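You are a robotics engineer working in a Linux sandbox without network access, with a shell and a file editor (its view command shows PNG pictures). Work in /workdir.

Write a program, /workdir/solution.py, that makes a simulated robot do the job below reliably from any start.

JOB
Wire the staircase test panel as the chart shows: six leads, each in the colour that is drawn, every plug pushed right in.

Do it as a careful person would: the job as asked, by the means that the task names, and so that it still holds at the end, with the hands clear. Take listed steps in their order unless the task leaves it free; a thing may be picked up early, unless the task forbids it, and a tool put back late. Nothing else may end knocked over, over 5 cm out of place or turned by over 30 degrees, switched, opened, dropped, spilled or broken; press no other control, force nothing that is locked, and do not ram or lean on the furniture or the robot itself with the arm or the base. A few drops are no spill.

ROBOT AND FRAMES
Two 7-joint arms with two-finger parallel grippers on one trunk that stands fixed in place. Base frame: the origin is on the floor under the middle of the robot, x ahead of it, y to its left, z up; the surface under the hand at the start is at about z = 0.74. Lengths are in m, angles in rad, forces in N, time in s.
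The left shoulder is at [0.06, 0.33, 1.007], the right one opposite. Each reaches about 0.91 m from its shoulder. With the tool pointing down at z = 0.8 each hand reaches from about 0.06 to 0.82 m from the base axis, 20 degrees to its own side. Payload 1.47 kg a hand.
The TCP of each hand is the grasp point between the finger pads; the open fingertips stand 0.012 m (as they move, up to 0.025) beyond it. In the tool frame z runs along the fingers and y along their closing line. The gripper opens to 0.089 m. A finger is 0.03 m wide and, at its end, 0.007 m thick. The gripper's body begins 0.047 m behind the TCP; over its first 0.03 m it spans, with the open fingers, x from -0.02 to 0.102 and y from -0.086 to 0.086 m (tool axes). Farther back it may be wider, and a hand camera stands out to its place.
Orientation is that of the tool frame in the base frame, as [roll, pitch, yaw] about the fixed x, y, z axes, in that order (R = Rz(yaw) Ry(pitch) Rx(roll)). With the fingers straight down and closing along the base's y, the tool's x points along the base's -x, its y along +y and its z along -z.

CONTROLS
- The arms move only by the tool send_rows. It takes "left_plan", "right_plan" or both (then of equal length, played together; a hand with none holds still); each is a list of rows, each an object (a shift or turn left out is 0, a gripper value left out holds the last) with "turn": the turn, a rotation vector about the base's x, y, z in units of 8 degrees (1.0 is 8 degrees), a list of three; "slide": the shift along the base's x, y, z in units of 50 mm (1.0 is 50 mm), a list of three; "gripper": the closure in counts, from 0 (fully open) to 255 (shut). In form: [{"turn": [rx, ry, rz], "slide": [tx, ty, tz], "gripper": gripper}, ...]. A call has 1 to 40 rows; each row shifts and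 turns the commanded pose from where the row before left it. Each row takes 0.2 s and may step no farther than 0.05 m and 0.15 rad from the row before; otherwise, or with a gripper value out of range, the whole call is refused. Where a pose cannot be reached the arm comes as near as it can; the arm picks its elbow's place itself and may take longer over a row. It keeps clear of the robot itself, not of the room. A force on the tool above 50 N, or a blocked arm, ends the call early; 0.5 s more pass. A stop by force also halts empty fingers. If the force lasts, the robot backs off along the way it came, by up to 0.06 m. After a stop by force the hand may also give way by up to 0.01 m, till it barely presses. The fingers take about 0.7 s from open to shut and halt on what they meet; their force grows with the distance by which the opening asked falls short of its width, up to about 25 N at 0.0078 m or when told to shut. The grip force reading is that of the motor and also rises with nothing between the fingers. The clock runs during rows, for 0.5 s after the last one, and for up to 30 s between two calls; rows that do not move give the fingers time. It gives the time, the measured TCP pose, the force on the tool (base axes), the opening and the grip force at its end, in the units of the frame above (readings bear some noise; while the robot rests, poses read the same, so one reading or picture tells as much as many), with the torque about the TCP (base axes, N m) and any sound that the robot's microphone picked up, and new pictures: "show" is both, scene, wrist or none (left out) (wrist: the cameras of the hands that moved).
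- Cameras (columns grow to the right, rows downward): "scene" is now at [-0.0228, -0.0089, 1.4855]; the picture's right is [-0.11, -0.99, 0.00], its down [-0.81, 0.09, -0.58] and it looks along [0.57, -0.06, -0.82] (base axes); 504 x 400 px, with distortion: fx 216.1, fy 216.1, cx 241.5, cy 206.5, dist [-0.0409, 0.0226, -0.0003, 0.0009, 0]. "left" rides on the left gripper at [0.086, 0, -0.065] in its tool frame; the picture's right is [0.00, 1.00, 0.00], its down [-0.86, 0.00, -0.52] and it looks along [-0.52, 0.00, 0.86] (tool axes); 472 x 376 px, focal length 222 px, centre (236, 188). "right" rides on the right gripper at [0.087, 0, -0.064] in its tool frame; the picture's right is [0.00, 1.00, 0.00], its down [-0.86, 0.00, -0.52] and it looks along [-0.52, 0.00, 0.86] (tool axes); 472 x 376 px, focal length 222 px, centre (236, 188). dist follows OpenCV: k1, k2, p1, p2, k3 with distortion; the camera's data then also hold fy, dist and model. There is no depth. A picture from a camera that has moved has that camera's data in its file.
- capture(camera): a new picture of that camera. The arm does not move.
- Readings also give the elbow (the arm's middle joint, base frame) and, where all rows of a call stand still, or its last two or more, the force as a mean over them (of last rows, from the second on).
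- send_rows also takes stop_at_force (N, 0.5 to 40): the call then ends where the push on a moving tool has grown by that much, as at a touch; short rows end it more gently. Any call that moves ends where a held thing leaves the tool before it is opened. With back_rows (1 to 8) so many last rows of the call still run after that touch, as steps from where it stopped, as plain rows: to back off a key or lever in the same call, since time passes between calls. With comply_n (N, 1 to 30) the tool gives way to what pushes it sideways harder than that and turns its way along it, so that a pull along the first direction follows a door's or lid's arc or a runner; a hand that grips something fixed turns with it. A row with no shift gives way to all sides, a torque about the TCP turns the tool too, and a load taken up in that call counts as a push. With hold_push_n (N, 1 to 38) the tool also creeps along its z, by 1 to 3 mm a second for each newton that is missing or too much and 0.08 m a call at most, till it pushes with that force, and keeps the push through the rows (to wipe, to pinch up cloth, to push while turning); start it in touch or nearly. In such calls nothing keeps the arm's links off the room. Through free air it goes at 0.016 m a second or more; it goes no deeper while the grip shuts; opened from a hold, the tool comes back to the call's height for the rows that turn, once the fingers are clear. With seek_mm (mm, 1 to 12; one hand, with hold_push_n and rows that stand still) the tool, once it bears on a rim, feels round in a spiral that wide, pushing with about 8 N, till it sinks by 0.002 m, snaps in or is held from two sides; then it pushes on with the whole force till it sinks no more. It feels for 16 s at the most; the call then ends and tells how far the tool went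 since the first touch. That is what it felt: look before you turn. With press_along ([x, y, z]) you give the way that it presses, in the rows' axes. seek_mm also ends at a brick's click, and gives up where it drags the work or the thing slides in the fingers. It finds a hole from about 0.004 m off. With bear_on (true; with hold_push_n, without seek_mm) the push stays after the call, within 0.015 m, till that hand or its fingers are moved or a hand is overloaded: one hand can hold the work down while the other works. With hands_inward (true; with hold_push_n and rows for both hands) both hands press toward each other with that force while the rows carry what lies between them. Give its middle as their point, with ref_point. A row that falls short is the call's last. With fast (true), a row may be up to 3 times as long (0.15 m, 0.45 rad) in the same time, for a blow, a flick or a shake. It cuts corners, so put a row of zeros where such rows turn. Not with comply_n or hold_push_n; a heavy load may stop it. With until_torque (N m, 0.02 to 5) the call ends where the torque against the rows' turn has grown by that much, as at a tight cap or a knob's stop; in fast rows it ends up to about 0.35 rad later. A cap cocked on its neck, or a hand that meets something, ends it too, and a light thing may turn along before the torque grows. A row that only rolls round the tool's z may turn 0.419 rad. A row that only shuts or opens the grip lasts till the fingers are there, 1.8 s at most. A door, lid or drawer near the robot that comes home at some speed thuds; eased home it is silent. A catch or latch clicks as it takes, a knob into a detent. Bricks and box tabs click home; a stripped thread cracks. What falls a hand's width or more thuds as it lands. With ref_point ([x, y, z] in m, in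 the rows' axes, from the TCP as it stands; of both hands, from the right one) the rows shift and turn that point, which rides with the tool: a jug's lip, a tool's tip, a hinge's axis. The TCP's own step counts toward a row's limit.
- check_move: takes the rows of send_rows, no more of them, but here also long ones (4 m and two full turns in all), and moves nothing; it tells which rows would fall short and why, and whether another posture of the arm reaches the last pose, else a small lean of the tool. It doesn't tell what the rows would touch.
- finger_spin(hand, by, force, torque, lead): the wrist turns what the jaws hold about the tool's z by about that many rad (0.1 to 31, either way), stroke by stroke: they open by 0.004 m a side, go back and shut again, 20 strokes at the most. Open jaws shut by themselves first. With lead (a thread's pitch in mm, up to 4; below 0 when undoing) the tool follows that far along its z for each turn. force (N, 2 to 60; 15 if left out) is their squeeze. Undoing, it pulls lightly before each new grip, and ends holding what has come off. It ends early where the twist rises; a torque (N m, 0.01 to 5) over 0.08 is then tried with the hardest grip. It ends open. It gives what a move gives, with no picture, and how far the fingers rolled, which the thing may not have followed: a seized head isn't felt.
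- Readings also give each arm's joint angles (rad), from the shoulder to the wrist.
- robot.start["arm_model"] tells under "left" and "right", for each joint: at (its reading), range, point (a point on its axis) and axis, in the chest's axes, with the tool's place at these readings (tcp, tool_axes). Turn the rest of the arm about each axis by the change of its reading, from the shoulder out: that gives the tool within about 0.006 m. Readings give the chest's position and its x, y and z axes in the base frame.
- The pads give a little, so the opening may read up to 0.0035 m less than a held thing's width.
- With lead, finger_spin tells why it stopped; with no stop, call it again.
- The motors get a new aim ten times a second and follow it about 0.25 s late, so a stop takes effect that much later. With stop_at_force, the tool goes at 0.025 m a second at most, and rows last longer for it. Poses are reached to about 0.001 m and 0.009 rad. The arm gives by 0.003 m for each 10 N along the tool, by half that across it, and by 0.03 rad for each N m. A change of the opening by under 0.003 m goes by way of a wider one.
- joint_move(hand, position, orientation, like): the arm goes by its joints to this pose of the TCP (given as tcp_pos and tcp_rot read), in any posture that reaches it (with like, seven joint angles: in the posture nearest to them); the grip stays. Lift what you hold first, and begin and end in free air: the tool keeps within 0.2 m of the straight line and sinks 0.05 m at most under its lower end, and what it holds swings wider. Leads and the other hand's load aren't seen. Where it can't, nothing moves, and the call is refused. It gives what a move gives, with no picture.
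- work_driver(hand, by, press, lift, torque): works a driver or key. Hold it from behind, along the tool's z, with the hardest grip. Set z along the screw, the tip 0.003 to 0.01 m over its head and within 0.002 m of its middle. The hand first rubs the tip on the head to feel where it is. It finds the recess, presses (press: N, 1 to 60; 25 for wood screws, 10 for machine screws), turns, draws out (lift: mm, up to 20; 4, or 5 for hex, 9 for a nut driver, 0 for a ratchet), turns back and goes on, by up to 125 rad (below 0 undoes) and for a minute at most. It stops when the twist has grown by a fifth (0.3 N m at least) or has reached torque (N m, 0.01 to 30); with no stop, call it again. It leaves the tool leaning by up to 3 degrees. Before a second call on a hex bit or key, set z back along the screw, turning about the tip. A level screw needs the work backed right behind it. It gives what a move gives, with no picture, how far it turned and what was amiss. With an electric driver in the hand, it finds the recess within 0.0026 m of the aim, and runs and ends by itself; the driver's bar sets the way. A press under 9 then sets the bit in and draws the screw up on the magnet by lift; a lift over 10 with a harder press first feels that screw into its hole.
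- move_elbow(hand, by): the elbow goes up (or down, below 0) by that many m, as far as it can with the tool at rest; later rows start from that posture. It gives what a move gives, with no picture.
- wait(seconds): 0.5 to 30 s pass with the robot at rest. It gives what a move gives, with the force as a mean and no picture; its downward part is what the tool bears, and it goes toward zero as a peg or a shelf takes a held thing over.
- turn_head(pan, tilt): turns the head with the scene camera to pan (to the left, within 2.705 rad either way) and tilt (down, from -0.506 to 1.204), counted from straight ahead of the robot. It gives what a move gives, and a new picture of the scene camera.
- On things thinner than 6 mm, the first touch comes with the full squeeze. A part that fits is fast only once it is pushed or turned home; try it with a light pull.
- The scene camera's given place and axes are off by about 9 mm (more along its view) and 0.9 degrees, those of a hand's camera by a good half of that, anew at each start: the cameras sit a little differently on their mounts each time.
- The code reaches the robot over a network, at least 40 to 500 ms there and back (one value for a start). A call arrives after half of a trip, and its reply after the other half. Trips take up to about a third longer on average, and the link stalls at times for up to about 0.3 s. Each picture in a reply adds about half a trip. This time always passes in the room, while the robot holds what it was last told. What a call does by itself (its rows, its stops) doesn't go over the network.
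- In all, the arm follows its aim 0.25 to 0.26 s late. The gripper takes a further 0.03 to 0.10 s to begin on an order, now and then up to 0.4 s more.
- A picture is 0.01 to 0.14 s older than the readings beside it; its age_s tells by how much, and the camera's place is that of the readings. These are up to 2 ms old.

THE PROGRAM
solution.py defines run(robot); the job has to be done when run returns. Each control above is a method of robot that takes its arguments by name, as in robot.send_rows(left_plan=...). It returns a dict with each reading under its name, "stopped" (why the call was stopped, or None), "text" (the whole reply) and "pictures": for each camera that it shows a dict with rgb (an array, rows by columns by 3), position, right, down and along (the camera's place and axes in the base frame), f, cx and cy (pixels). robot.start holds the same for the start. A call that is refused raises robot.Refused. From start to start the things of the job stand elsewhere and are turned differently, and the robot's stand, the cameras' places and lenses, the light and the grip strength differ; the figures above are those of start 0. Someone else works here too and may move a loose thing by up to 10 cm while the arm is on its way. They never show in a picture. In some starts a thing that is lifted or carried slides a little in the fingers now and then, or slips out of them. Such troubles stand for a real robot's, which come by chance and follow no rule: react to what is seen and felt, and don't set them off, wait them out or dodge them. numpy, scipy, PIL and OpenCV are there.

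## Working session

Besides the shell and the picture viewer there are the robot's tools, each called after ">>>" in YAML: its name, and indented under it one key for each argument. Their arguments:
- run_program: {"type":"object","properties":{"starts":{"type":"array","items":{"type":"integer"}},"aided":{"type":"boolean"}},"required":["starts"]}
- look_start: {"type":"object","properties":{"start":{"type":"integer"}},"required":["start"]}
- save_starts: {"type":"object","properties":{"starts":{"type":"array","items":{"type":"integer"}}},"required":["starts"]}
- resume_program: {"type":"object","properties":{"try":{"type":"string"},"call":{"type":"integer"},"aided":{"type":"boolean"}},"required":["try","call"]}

Start 0 reads:
time_s: 0.0
left_tcp_pos: [0.4327, 0.1645, 1.0559]
left_tcp_rot: [3.141, 0.0, -3.141]
left_force: [0.3, -1.0, 0.6]
left_wrist_torque: [-0.03, 0.0, 0.01]
left_grip_width: 0.0887
left_gripper_force: 0.0
left_joint angles: [1.176, -0.314, -0.649, 2.035, -0.192, 1.365, -2.552]
left_elbow: [0.0689, 0.3877, 1.2985]
right_tcp_pos: [0.4263, -0.1802, 1.061]
right_tcp_rot: [3.142, 0.002, 3.141]
right_force: [0.2, 1.0, 0.1]
right_wrist_torque: [0.0, -0.04, -0.01]
right_grip_width: 0.0888
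right_gripper_force: 0.1
right_joint angles: [1.45, -0.478, -0.848, 2.049, -0.358, 1.431, -2.428]
right_elbow: [0.0878, -0.4378, 1.2832]
chest position: [0.0001, -0.0001, 1.0072]
chest axes: [[1.0, 0.0004, 0.0], [-0.0004, 1.0, 0.0], [0.0, 0.0, 1.0]]
head pan, tilt: [-0.112, 0.956]
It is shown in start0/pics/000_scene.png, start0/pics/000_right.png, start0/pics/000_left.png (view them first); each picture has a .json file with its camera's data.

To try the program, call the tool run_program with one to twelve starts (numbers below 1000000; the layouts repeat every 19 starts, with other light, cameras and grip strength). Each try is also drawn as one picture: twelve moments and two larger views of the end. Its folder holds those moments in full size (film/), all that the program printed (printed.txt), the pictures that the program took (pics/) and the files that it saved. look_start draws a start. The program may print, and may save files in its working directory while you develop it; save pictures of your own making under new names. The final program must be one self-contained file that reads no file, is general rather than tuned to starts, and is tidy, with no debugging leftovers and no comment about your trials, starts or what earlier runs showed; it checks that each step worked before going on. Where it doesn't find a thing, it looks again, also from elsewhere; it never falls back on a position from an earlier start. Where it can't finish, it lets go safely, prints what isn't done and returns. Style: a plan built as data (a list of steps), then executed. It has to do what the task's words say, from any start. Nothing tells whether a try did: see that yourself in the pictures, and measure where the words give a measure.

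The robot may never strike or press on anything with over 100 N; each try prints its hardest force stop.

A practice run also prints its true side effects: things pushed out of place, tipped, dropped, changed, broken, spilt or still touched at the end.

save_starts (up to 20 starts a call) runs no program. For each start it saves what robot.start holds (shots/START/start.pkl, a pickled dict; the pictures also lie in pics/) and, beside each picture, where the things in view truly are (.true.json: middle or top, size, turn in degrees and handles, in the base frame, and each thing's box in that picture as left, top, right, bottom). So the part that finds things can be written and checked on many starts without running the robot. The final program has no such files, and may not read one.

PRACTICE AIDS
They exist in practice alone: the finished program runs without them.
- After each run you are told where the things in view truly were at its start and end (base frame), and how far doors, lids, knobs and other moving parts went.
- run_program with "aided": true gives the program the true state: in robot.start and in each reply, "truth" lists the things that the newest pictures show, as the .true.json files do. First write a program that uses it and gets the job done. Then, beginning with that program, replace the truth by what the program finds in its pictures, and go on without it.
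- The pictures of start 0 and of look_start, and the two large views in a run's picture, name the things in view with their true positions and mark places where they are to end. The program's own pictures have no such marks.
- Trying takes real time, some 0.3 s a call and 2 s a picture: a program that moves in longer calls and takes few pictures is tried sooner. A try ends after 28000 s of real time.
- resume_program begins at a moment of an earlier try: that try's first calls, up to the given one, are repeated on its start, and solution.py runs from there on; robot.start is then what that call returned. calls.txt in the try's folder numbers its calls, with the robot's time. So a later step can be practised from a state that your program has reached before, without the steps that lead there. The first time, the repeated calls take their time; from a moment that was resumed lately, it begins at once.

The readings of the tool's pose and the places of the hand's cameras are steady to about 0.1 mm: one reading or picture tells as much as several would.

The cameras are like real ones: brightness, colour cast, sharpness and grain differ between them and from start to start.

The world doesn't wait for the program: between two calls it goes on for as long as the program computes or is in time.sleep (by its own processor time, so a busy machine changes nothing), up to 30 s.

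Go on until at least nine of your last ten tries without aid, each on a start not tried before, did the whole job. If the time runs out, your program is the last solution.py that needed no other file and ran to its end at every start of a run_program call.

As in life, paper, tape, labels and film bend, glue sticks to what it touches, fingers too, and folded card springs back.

```bash
cd /workdir; ls -laR . | head -50; cat start0/pics/*.json; nproc; free -g; python3 -c "import cv2, scipy, numpy; print(cv2.__version__, scipy.__version__, numpy.__version__)"; python3 --version
```

```text
.:
total 16
drwxr-xr-x  4 agent agent 4096 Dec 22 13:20 .
drwxr-xr-x 22 root  root  4096 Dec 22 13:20 ..
drwxr-xr-x  2 agent agent 4096 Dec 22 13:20 pics
drwxr-xr-x  3 agent agent 4096 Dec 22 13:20 start0

./pics:
total 8
drwxr-xr-x 2 agent agent 4096 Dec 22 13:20 .
drwxr-xr-x 4 agent agent 4096 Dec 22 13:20 ..

./start0:
total 12
drwxr-xr-x 3 agent agent 4096 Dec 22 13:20 .
drwxr-xr-x 4 agent agent 4096 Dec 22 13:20 ..
drwxr-xr-x 2 agent agent 4096 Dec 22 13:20 pics

./start0/pics:
total 828
drwxr-xr-x 2 agent agent   4096 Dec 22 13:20 .
drwxr-xr-x 3 agent agent   4096 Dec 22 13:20 ..
-rw-r--r-- 1 agent agent    192 Jan  1  1970 000_left.json
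-rw-r--r-- 1 agent agent 257054 Jan  1  1970 000_left.png
-rw-r--r-- 1 agent agent    197 Jan  1  1970 000_right.json
-rw-r--r-- 1 agent agent 272558 Jan  1  1970 000_right.png
-rw-r--r-- 1 agent agent    280 Jan  1  1970 000_scene.json
-rw-r--r-- 1 agent agent 291252 Jan  1  1970 000_scene.png
{"position": [0.3466, 0.1641, 1.1198], "right": [0.0, 1.0, -0.0011], "down": [0.8562, 0.0006, 0.5166], "along": [0.5166, -0.001, -0.8562], "f": 221.7, "cx": 236.0, "cy": 188.0, "age_s": 0.035}{"position": [0.3399, -0.1804, 1.1251], "right": [0.0002, 1.0, -0.0014], "down": [0.8555, 0.0005, 0.5177], "along": [0.5177, -0.0013, -0.8555], "f": 221.7, "cx": 236.0, "cy": 188.0, "age_s": 0.023}{"position": [-0.0228, -0.0089, 1.4855], "right": [-0.1113, -0.9938, 0.0], "down": [-0.8116, 0.0909, -0.5771], "along": [0.5735, -0.0642, -0.8167], "f": 216.1, "cx": 241.5, "cy": 206.5, "fy": 216.1, "dist": [-0.0409, 0.0226, -0.0003, 0.0009, 0], "model": "radial", "age_s": 0.019}2
               total        used        free      shared  buff/cache   available
Mem:               3           0           3           0           0           3
Swap:              0           0           0
4.12.0 1.16.1 2.3.5
Python 3.13.15
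```

View /workdir/start0/pics/000_scene.png

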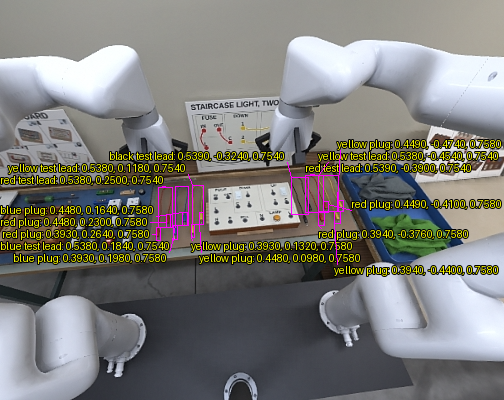

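View /workdir/start0/pics/000_right.png

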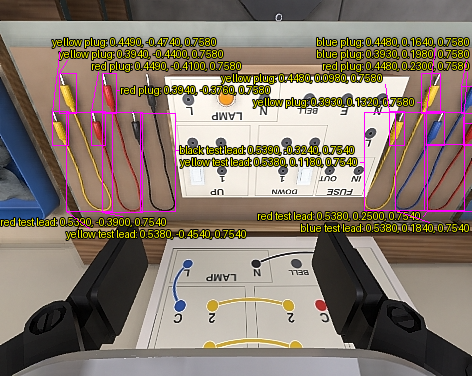

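View /workdir/start0/pics/000_left.png

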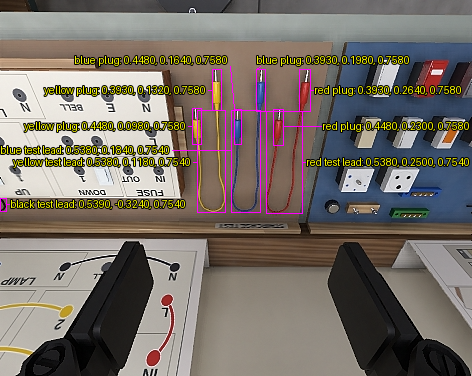

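>>> save_starts:
  starts: [0,1,2,3,4,5,6,7,8,9,10,11,12,13,14,15,16,17,18]

```text
shots/0: start.pkl, pics/000_scene.true.json, pics/000_right.true.json, pics/000_left.true.json
shots/1: start.pkl, pics/000_scene.true.json, pics/000_right.true.json, pics/000_left.true.json
shots/2: start.pkl, pics/000_scene.true.json, pics/000_right.true.json, pics/000_left.true.json
shots/3: start.pkl, pics/000_scene.true.json, pics/000_right.true.json, pics/000_left.true.json
shots/4: start.pkl, pics/000_scene.true.json, pics/000_right.true.json, pics/000_left.true.json
shots/5: start.pkl, pics/000_scene.true.json, pics/000_right.true.json, pics/000_left.true.json
shots/6: start.pkl, pics/000_scene.true.json, pics/000_right.true.json, pics/000_left.true.json
shots/7: start.pkl, pics/000_scene.true.json, pics/000_right.true.json, pics/000_left.true.json
shots/8: start.pkl, pics/000_scene.true.json, pics/000_right.true.json, pics/000_left.true.json
shots/9: start.pkl, pics/000_scene.true.json, pics/000_right.true.json, pics/000_left.true.json
shots/10: start.pkl, pics/000_scene.true.json, pics/000_right.true.json, pics/000_left.true.json
shots/11: start.pkl, pics/000_scene.true.json, pics/000_right.true.json, pics/000_left.true.json
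shots/12: start.pkl, pics/000_scene.true.json, pics/000_right.true.json, pics/000_left.true.json
shots/13: start.pkl, pics/000_scene.true.json, pics/000_right.true.json, pics/000_left.true.json
shots/14: start.pkl, pics/000_scene.true.json, pics/000_right.true.json, pics/000_left.true.json
shots/15: start.pkl, pics/000_scene.true.json, pics/000_right.true.json, pics/000_left.true.json
shots/16: start.pkl, pics/000_scene.true.json, pics/000_right.true.json, pics/000_left.true.json
shots/17: start.pkl, pics/000_scene.true.json, pics/000_right.true.json, pics/000_left.true.json
shots/18: start.pkl, pics/000_scene.true.json, pics/000_right.true.json, pics/000_left.true.json
```

>>> look_start:
  start: 1

```text
time_s: 0.0
left_tcp_pos: [0.4443, 0.1295, 1.0338]
left_tcp_rot: [-3.141, 0.0, 3.141]
left_force: [0.8, 0.9, 0.2]
left_wrist_torque: [0.02, 0.01, 0.01]
left_grip_width: 0.0887
left_gripper_force: 0.1
left_joint angles: [0.913, -0.168, -0.398, 2.014, -0.068, 1.281, -2.604]
left_elbow: [0.0751, 0.3419, 1.3027]
right_tcp_pos: [0.3943, -0.2424, 1.0649]
right_tcp_rot: [3.141, 0.0, -3.14]
right_force: [-0.9, -0.1, 0.4]
right_wrist_torque: [0.01, -0.02, 0.02]
right_grip_width: 0.089
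right_gripper_force: 0.0
right_joint angles: [1.321, -0.703, -0.752, 2.168, -0.457, 1.532, -2.423]
right_elbow: [0.0573, -0.4926, 1.2575]
chest position: [0.0, -0.0001, 1.0069]
chest axes: [[1.0, 0.0004, 0.0], [-0.0004, 1.0, 0.0], [0.0, 0.0, 1.0]]
head pan, tilt: [-0.127, 1.145]
pictures: runs/002_start1/pics/000_scene.png, runs/002_start1/pics/000_right.png, runs/002_start1/pics/000_left.png
```

```bash
cd /workdir; ls -la shots/0 shots/0/pics; cat shots/0/pics/000_scene.true.json; echo; cat shots/0/pics/000_right.true.json; python3 -c "
import pickle
d=pickle.load(open('shots/0/start.pkl','rb'))
for k,v in d.items():
    if k!='pictures': print(k, ':', v)
print({k:list(v.keys()) for k,v in d['pictures'].items()})
"
```

```text
shots/0:
total 1648
drwxr-xr-x  3 agent agent    4096 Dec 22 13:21 .
drwxr-xr-x 21 agent agent    4096 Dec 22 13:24 ..
drwxr-xr-x  2 agent agent    4096 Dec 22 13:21 pics
-rw-r--r--  1 agent agent 1674491 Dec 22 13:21 start.pkl

shots/0/pics:
total 804
drwxr-xr-x 2 agent agent   4096 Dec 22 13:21 .
drwxr-xr-x 3 agent agent   4096 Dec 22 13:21 ..
-rw-r--r-- 1 agent agent    192 Jan  1  1970 000_left.json
-rw-r--r-- 1 agent agent 247917 Jan  1  1970 000_left.png
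-rw-r--r-- 1 agent agent   2829 Jan  1  1970 000_left.true.json
-rw-r--r-- 1 agent agent    197 Jan  1  1970 000_right.json
-rw-r--r-- 1 agent agent 255026 Jan  1  1970 000_right.png
-rw-r--r-- 1 agent agent   2971 Jan  1  1970 000_right.true.json
-rw-r--r-- 1 agent agent    280 Jan  1  1970 000_scene.json
-rw-r--r-- 1 agent agent 279423 Jan  1  1970 000_scene.png
-rw-r--r-- 1 agent agent   3010 Jan  1  1970 000_scene.true.json
{"time_s": 0.0, "things": [{"name": "red test lead", "centre": [0.538, 0.25, 0.754], "corners": [[0.42, 0.264, 0.758], [0.62, 0.232, 0.754], [0.62, 0.26, 0.754], [0.42, 0.264, 0.758]], "top_z": 0.758, "box": [158, 187, 172, 227]}, {"name": "red plug", "centre": [0.393, 0.264, 0.758], "size": [0.012, 0.012, 0.057], "yaw": -90.0, "tilt": 90, "foot_top_z": [0.752, 0.764], "box": [156, 227, 160, 240]}, {"name": "red plug", "centre": [0.448, 0.23, 0.758], "size": [0.012, 0.012, 0.057], "yaw": -90.0, "tilt": 90, "foot_top_z": [0.752, 0.764], "box": [166, 214, 170, 227]}, {"name": "red test lead", "centre": [0.539, -0.39, 0.754], "corners": [[0.42, -0.376, 0.758], [0.62, -0.408, 0.754], [0.62, -0.38, 0.754], [0.42, -0.376, 0.758]], "top_z": 0.758, "box": [305, 175, 323, 212]}, {"name": "red plug", "centre": [0.394, -0.376, 0.758], "size": [0.012, 0.012, 0.057], "yaw": -90.0, "tilt": 90, "foot_top_z": [0.752, 0.764], "box": [318, 212, 324, 225]}, {"name": "red plug", "centre": [0.449, -0.41, 0.758], "size": [0.012, 0.012, 0.057], "yaw": -90.0, "tilt": 90, "foot_top_z": [0.752, 0.764], "box": [323, 201, 328, 212]}, {"name": "yellow test lead", "centre": [0.538, 0.118, 0.754], "corners": [[0.42, 0.132, 0.758], [0.42, 0.132, 0.758], [0.615, 0.099, 0.754], [0.617, 0.13, 0.754]], "top_z": 0.758, "box": [192, 185, 203, 224]}, {"name": "yellow plug", "centre": [0.393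, 0.132, 0.758], "size": [0.012, 0.012, 0.057], "yaw": -90.0, "tilt": 90, "foot_top_z": [0.752, 0.764], "box": [191, 224, 194, 237]}, {"name": "yellow plug", "centre": [0.448, 0.098, 0.758], "size": [0.012, 0.012, 0.057], "yaw": -90.0, "tilt": 90, "foot_top_z": [0.752, 0.764], "box": [199, 212, 203, 224]}, {"name": "yellow test lead", "centre": [0.538, -0.454, 0.754], "corners": [[0.42, -0.44, 0.758], [0.42, -0.44, 0.758], [0.615, -0.473, 0.754], [0.617, -0.442, 0.754]], "top_z": 0.758, "box": [318, 175, 338, 211]}, {"name": "yellow plug", "centre": [0.394, -0.44, 0.758], "size": [0.012, 0.012, 0.057], "yaw": -90.0, "tilt": 90, "foot_top_z": [0.752, 0.764], "box": [334, 211, 340, 223]}, {"name": "yellow plug", "centre": [0.449, -0.474, 0.758], "size": [0.012, 0.012, 0.057], "yaw": -90.0, "tilt": 90, "foot_top_z": [0.752, 0.764], "box": [337, 200, 343, 211]}, {"name": "blue test lead", "centre": [0.538, 0.184, 0.754], "corners": [[0.42, 0.198, 0.758], [0.616, 0.164, 0.754], [0.617, 0.196, 0.754], [0.42, 0.198, 0.758]], "top_z": 0.758, "box": [175, 186, 188, 225]}, {"name": "blue plug", "centre": [0.393, 0.198, 0.758], "size": [0.012, 0.012, 0.057], "yaw": -90.0, "tilt": 90, "foot_top_z": [0.752, 0.764], "box": [173, 225, 177, 239]}, {"name": "blue plug", "centre": [0.448, 0.164, 0.758], "size": [0.012, 0.012, 0.057], "yaw": -90.0, "tilt": 90, "foot_top_z": [0.752, 0.764], "box": [182, 212, 187, 225]}, {"name": "black test lead", "centre": [0.539, -0.324, 0.754], "corners": [[0.42, -0.31, 0.758], [0.42, -0.31, 0.758], [0.617, -0.345, 0.754], [0.619, -0.31, 0.754]], "top_z": 0.758, "box": [291, 177, 308, 214]}]}
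{"time_s": 0.0, "things": [{"name": "red test lead", "centre": [0.538, 0.25, 0.754], "corners": [[0.42, 0.264, 0.758], [0.62, 0.232, 0.754], [0.62, 0.26, 0.754], [0.42, 0.264, 0.758]], "top_z": 0.758, "box": [427, 144, 472, 211]}, {"name": "red plug", "centre": [0.393, 0.264, 0.758], "size": [0.012, 0.012, 0.057], "yaw": -90.0, "tilt": 90, "foot_top_z": [0.752, 0.764]}, {"name": "red plug", "centre": [0.448, 0.23, 0.758], "size": [0.012, 0.012, 0.057], "yaw": -90.0, "tilt": 90, "foot_top_z": [0.752, 0.764], "box": [463, 123, 472, 145]}, {"name": "red test lead", "centre": [0.539, -0.39, 0.754], "corners": [[0.42, -0.376, 0.758], [0.62, -0.408, 0.754], [0.62, -0.38, 0.754], [0.42, -0.376, 0.758]], "top_z": 0.758, "box": [102, 112, 142, 212]}, {"name": "red plug", "centre": [0.394, -0.376, 0.758], "size": [0.012, 0.012, 0.057], "yaw": -90.0, "tilt": 90, "foot_top_z": [0.752, 0.764], "box": [102, 73, 116, 113]}, {"name": "red plug", "centre": [0.449, -0.41, 0.758], "size": [0.012, 0.012, 0.057], "yaw": -90.0, "tilt": 90, "foot_top_z": [0.752, 0.764], "box": [91, 111, 105, 145]}, {"name": "yellow test lead", "centre": [0.538, 0.118, 0.754], "corners": [[0.42, 0.132, 0.758], [0.42, 0.132, 0.758], [0.615, 0.099, 0.754], [0.617, 0.13, 0.754]], "top_z": 0.758, "box": [364, 112, 424, 210]}, {"name": "yellow plug", "centre": [0.393, 0.132, 0.758], "size": [0.012, 0.012, 0.057], "yaw": -90.0, "tilt": 90, "foot_top_z": [0.752, 0.764], "box": [421, 73, 440, 113]}, {"name": "yellow plug", "centre": [0.448, 0.098, 0.758], "size": [0.012, 0.012, 0.057], "yaw": -90.0, "tilt": 90, "foot_top_z": [0.752, 0.764], "box": [389, 111, 404, 145]}, {"name": "yellow test lead", "centre": [0.538, -0.454, 0.754], "corners": [[0.42, -0.44, 0.758], [0.42, -0.44, 0.758], [0.615, -0.473, 0.754], [0.617,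 -0.442, 0.754]], "top_z": 0.758, "box": [66, 112, 112, 211]}, {"name": "yellow plug", "centre": [0.394, -0.44, 0.758], "size": [0.012, 0.012, 0.057], "yaw": -90.0, "tilt": 90, "foot_top_z": [0.752, 0.764], "box": [59, 73, 76, 113]}, {"name": "yellow plug", "centre": [0.449, -0.474, 0.758], "size": [0.012, 0.012, 0.057], "yaw": -90.0, "tilt": 90, "foot_top_z": [0.752, 0.764], "box": [52, 111, 68, 145]}, {"name": "blue test lead", "centre": [0.538, 0.184, 0.754], "corners": [[0.42, 0.198, 0.758], [0.616, 0.164, 0.754], [0.617, 0.196, 0.754], [0.42, 0.198, 0.758]], "top_z": 0.758, "box": [395, 112, 464, 210]}, {"name": "blue plug", "centre": [0.393, 0.198, 0.758], "size": [0.012, 0.012, 0.057], "yaw": -90.0, "tilt": 90, "foot_top_z": [0.752, 0.764], "box": [461, 86, 472, 113]}, {"name": "blue plug", "centre": [0.448, 0.164, 0.758], "size": [0.012, 0.012, 0.057], "yaw": -90.0, "tilt": 90, "foot_top_z": [0.752, 0.764], "box": [426, 111, 444, 145]}, {"name": "black test lead", "centre": [0.539, -0.324, 0.754], "corners": [[0.42, -0.31, 0.758], [0.42, -0.31, 0.758], [0.617, -0.345, 0.754], [0.619, -0.31, 0.754]], "top_z": 0.758, "box": [140, 113, 175, 211]}]}stopped : None
text : time_s: 0.0
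left_tcp_pos: [0.4327, 0.1645, 1.0559]
left_tcp_rot: [3.141, 0.0, -3.141]
left_force: [0.3, -1.0, 0.6]
left_wrist_torque: [-0.03, 0.0, 0.01]
left_grip_width: 0.0887
left_gripper_force: 0.0
left_joint angles: [1.176, -0.314, -0.649, 2.035, -0.192, 1.365, -2.552]
left_elbow: [0.0689, 0.3877, 1.2985]
right_tcp_pos: [0.4263, -0.1802, 1.061]
right_tcp_rot: [3.142, 0.002, 3.141]
right_force: [0.2, 1.0, 0.1]
right_wrist_torque: [0.0, -0.04, -0.01]
right_grip_width: 0.0888
right_gripper_force: 0.1
right_joint angles: [1.45, -0.478, -0.848, 2.049, -0.358, 1.431, -2.428]
right_elbow: [0.0878, -0.4378, 1.2832]
chest position: [0.0001, -0.0001, 1.0072]
chest axes: [[1.0, 0.0004, 0.0], [-0.0004, 1.0, 0.0], [0.0, 0.0, 1.0]]
head pan, tilt: [-0.112, 0.956]
time_s : 0.0
left_tcp_pos : [0.4327, 0.1645, 1.0559]
left_tcp_rot : [3.141, 0.0, -3.141]
left_force : [0.3, -1.0, 0.6]
left_wrist_torque : [-0.03, 0.0, 0.01]
left_grip_width : 0.0887
left_gripper_force : 0.0
left_joint angles : [1.176, -0.314, -0.649, 2.035, -0.192, 1.365, -2.552]
left_elbow : [0.0689, 0.3877, 1.2985]
right_tcp_pos : [0.4263, -0.1802, 1.061]
right_tcp_rot : [3.142, 0.002, 3.141]
right_force : [0.2, 1.0, 0.1]
right_wrist_torque : [0.0, -0.04, -0.01]
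right_grip_width : 0.0888
right_gripper_force : 0.1
right_joint angles : [1.45, -0.478, -0.848, 2.049, -0.358, 1.431, -2.428]
right_elbow : [0.0878, -0.4378, 1.2832]
chest position : [0.0001, -0.0001, 1.0072]
chest axes : [[1.0, 0.0004, 0.0], [-0.0004, 1.0, 0.0], [0.0, 0.0, 1.0]]
head pan, tilt : [-0.112, 0.956]
arm_model : {'left': {'at': [1.17565, -0.31468, -0.64996, 2.03453, -0.19268, 1.3645, -2.5515], 'range': [[-3.05433, 3.05433], [-2.02458, 2.05949], [-3.05433, 3.05433], [-0.05236, 3.15905], [-3.05433, 3.05433], [-1.65806, 3.10669], [-3.05433, 3.05433]], 'point': [[0.06, 0.33, 0.0], [0.06, 0.33, 0.0], [0.0251, 0.4137, 0.2786], [0.0697, 0.3893, 0.2915], [0.3695, 0.2065, 0.2958], [0.3695, 0.2065, 0.2958], [0.4327, 0.1642, 0.1988]], 'axis': [[0.0, 0.0, -1.0], [0.923, 0.3849, 0.0], [0.1192, -0.2857, -0.9509], [0.5133, 0.8375, -0.1874], [-0.8134, 0.5443, 0.205], [0.5562, 0.8311, 0.0], [0.0001, -0.0001, 1.0]], 'slides': [False, False, False, False, False, False, False], 'tcp': [0.4326, 0.1642, 0.049], 'tool_axes': [[-1.0, -0.0003, 0.0001], [-0.0003, 1.0, 0.0001], [-0.0001, 0.0001, -1.0]]}, 'right': {'at': [1.45089, -0.47892, -0.8484, 2.04884, -0.35744, 1.43187, -2.42828], 'range': [[-3.05433, 3.05433], [-2.02458, 2.05949], [-3.05433, 3.05433], [-0.05236, 3.15905], [-3.05433, 3.05433], [-1.65806, 3.10669], [-3.05433, 3.05433]], 'point': [[0.06, -0.33, 0.0], [0.06, -0.33, 0.0], [0.0438, -0.4641, 0.26], [0.0866, -0.4382, 0.276], [0.3685, -0.2302, 0.3008], [0.3685, -0.2302, 0.3008], [0.4261, -0.1805, 0.2038]], 'axis': [[0.0, 0.0, 1.0], [-0.9928, 0.1197, 0.0], [-0.0552, -0.4575, 0.8875], [-0.5767, 0.7402, 0.3458], [0.7491, 0.6479, -0.1377], [-0.6543, 0.7563, -0.0009], [0.0011, -0.0002, -1.0]], 'slides': [False, False, False, False, False, False, False], 'tcp': [0.4262, -0.1805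, 0.054], 'tool_axes': [[-1.0, 0.0001, -0.0011], [0.0001, 1.0, -0.0002], [0.0011, -0.0002, -1.0]]}}
{'scene': ['position', 'right', 'down', 'along', 'f', 'cx', 'cy', 'fy', 'dist', 'model', 'age_s', 'rgb'], 'right': ['position', 'right', 'down', 'along', 'f', 'cx', 'cy', 'age_s', 'rgb'], 'left': ['position', 'right', 'down', 'along', 'f', 'cx', 'cy', 'age_s', 'rgb']}
```

```bash
cd /workdir; mkdir -p my; cat > my/mont.py <<'E'
import cv2, numpy as np, sys
def mont(files, out, cols=3, scale=1.0, rot=False, crop=None):
    ims=[]
    for f in files:
        im=cv2.imread(f) if isinstance(f,str) else f
        if crop: im=im[crop[1]:crop[3],crop[0]:crop[2]]
        if rot: im=im[::-1,::-1]
        im=cv2.resize(im,None,fx=scale,fy=scale,interpolation=cv2.INTER_CUBIC)
        ims.append(im)
    h=max(i.shape[0] for i in ims); w=max(i.shape[1] for i in ims)
    rows=(len(ims)+cols-1)//cols
    M=np.zeros((rows*h,cols*w,3),np.uint8)
    for k,i in enumerate(ims):
        M[k//cols*h:k//cols*h+i.shape[0],k%cols*w:k%cols*w+i.shape[1]]=i
    cv2.imwrite(out,M)
E
python3 -c "
import sys; sys.path.insert(0,'my')
from mont import *
mont(['shots/0/pics/000_scene.png'],'my/a.png',1,3)
mont(['shots/0/pics/000_right.png'],'my/b.png',1,3,rot=True)
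mont([f'shots/{i}/pics/000_scene.png' for i in range(1,10)],'my/c.png',3,1.2)
mont([f'shots/{i}/pics/000_scene.png' for i in range(10,19)],'my/d.png',3,1.2)
"
```

```text
(no output)
```

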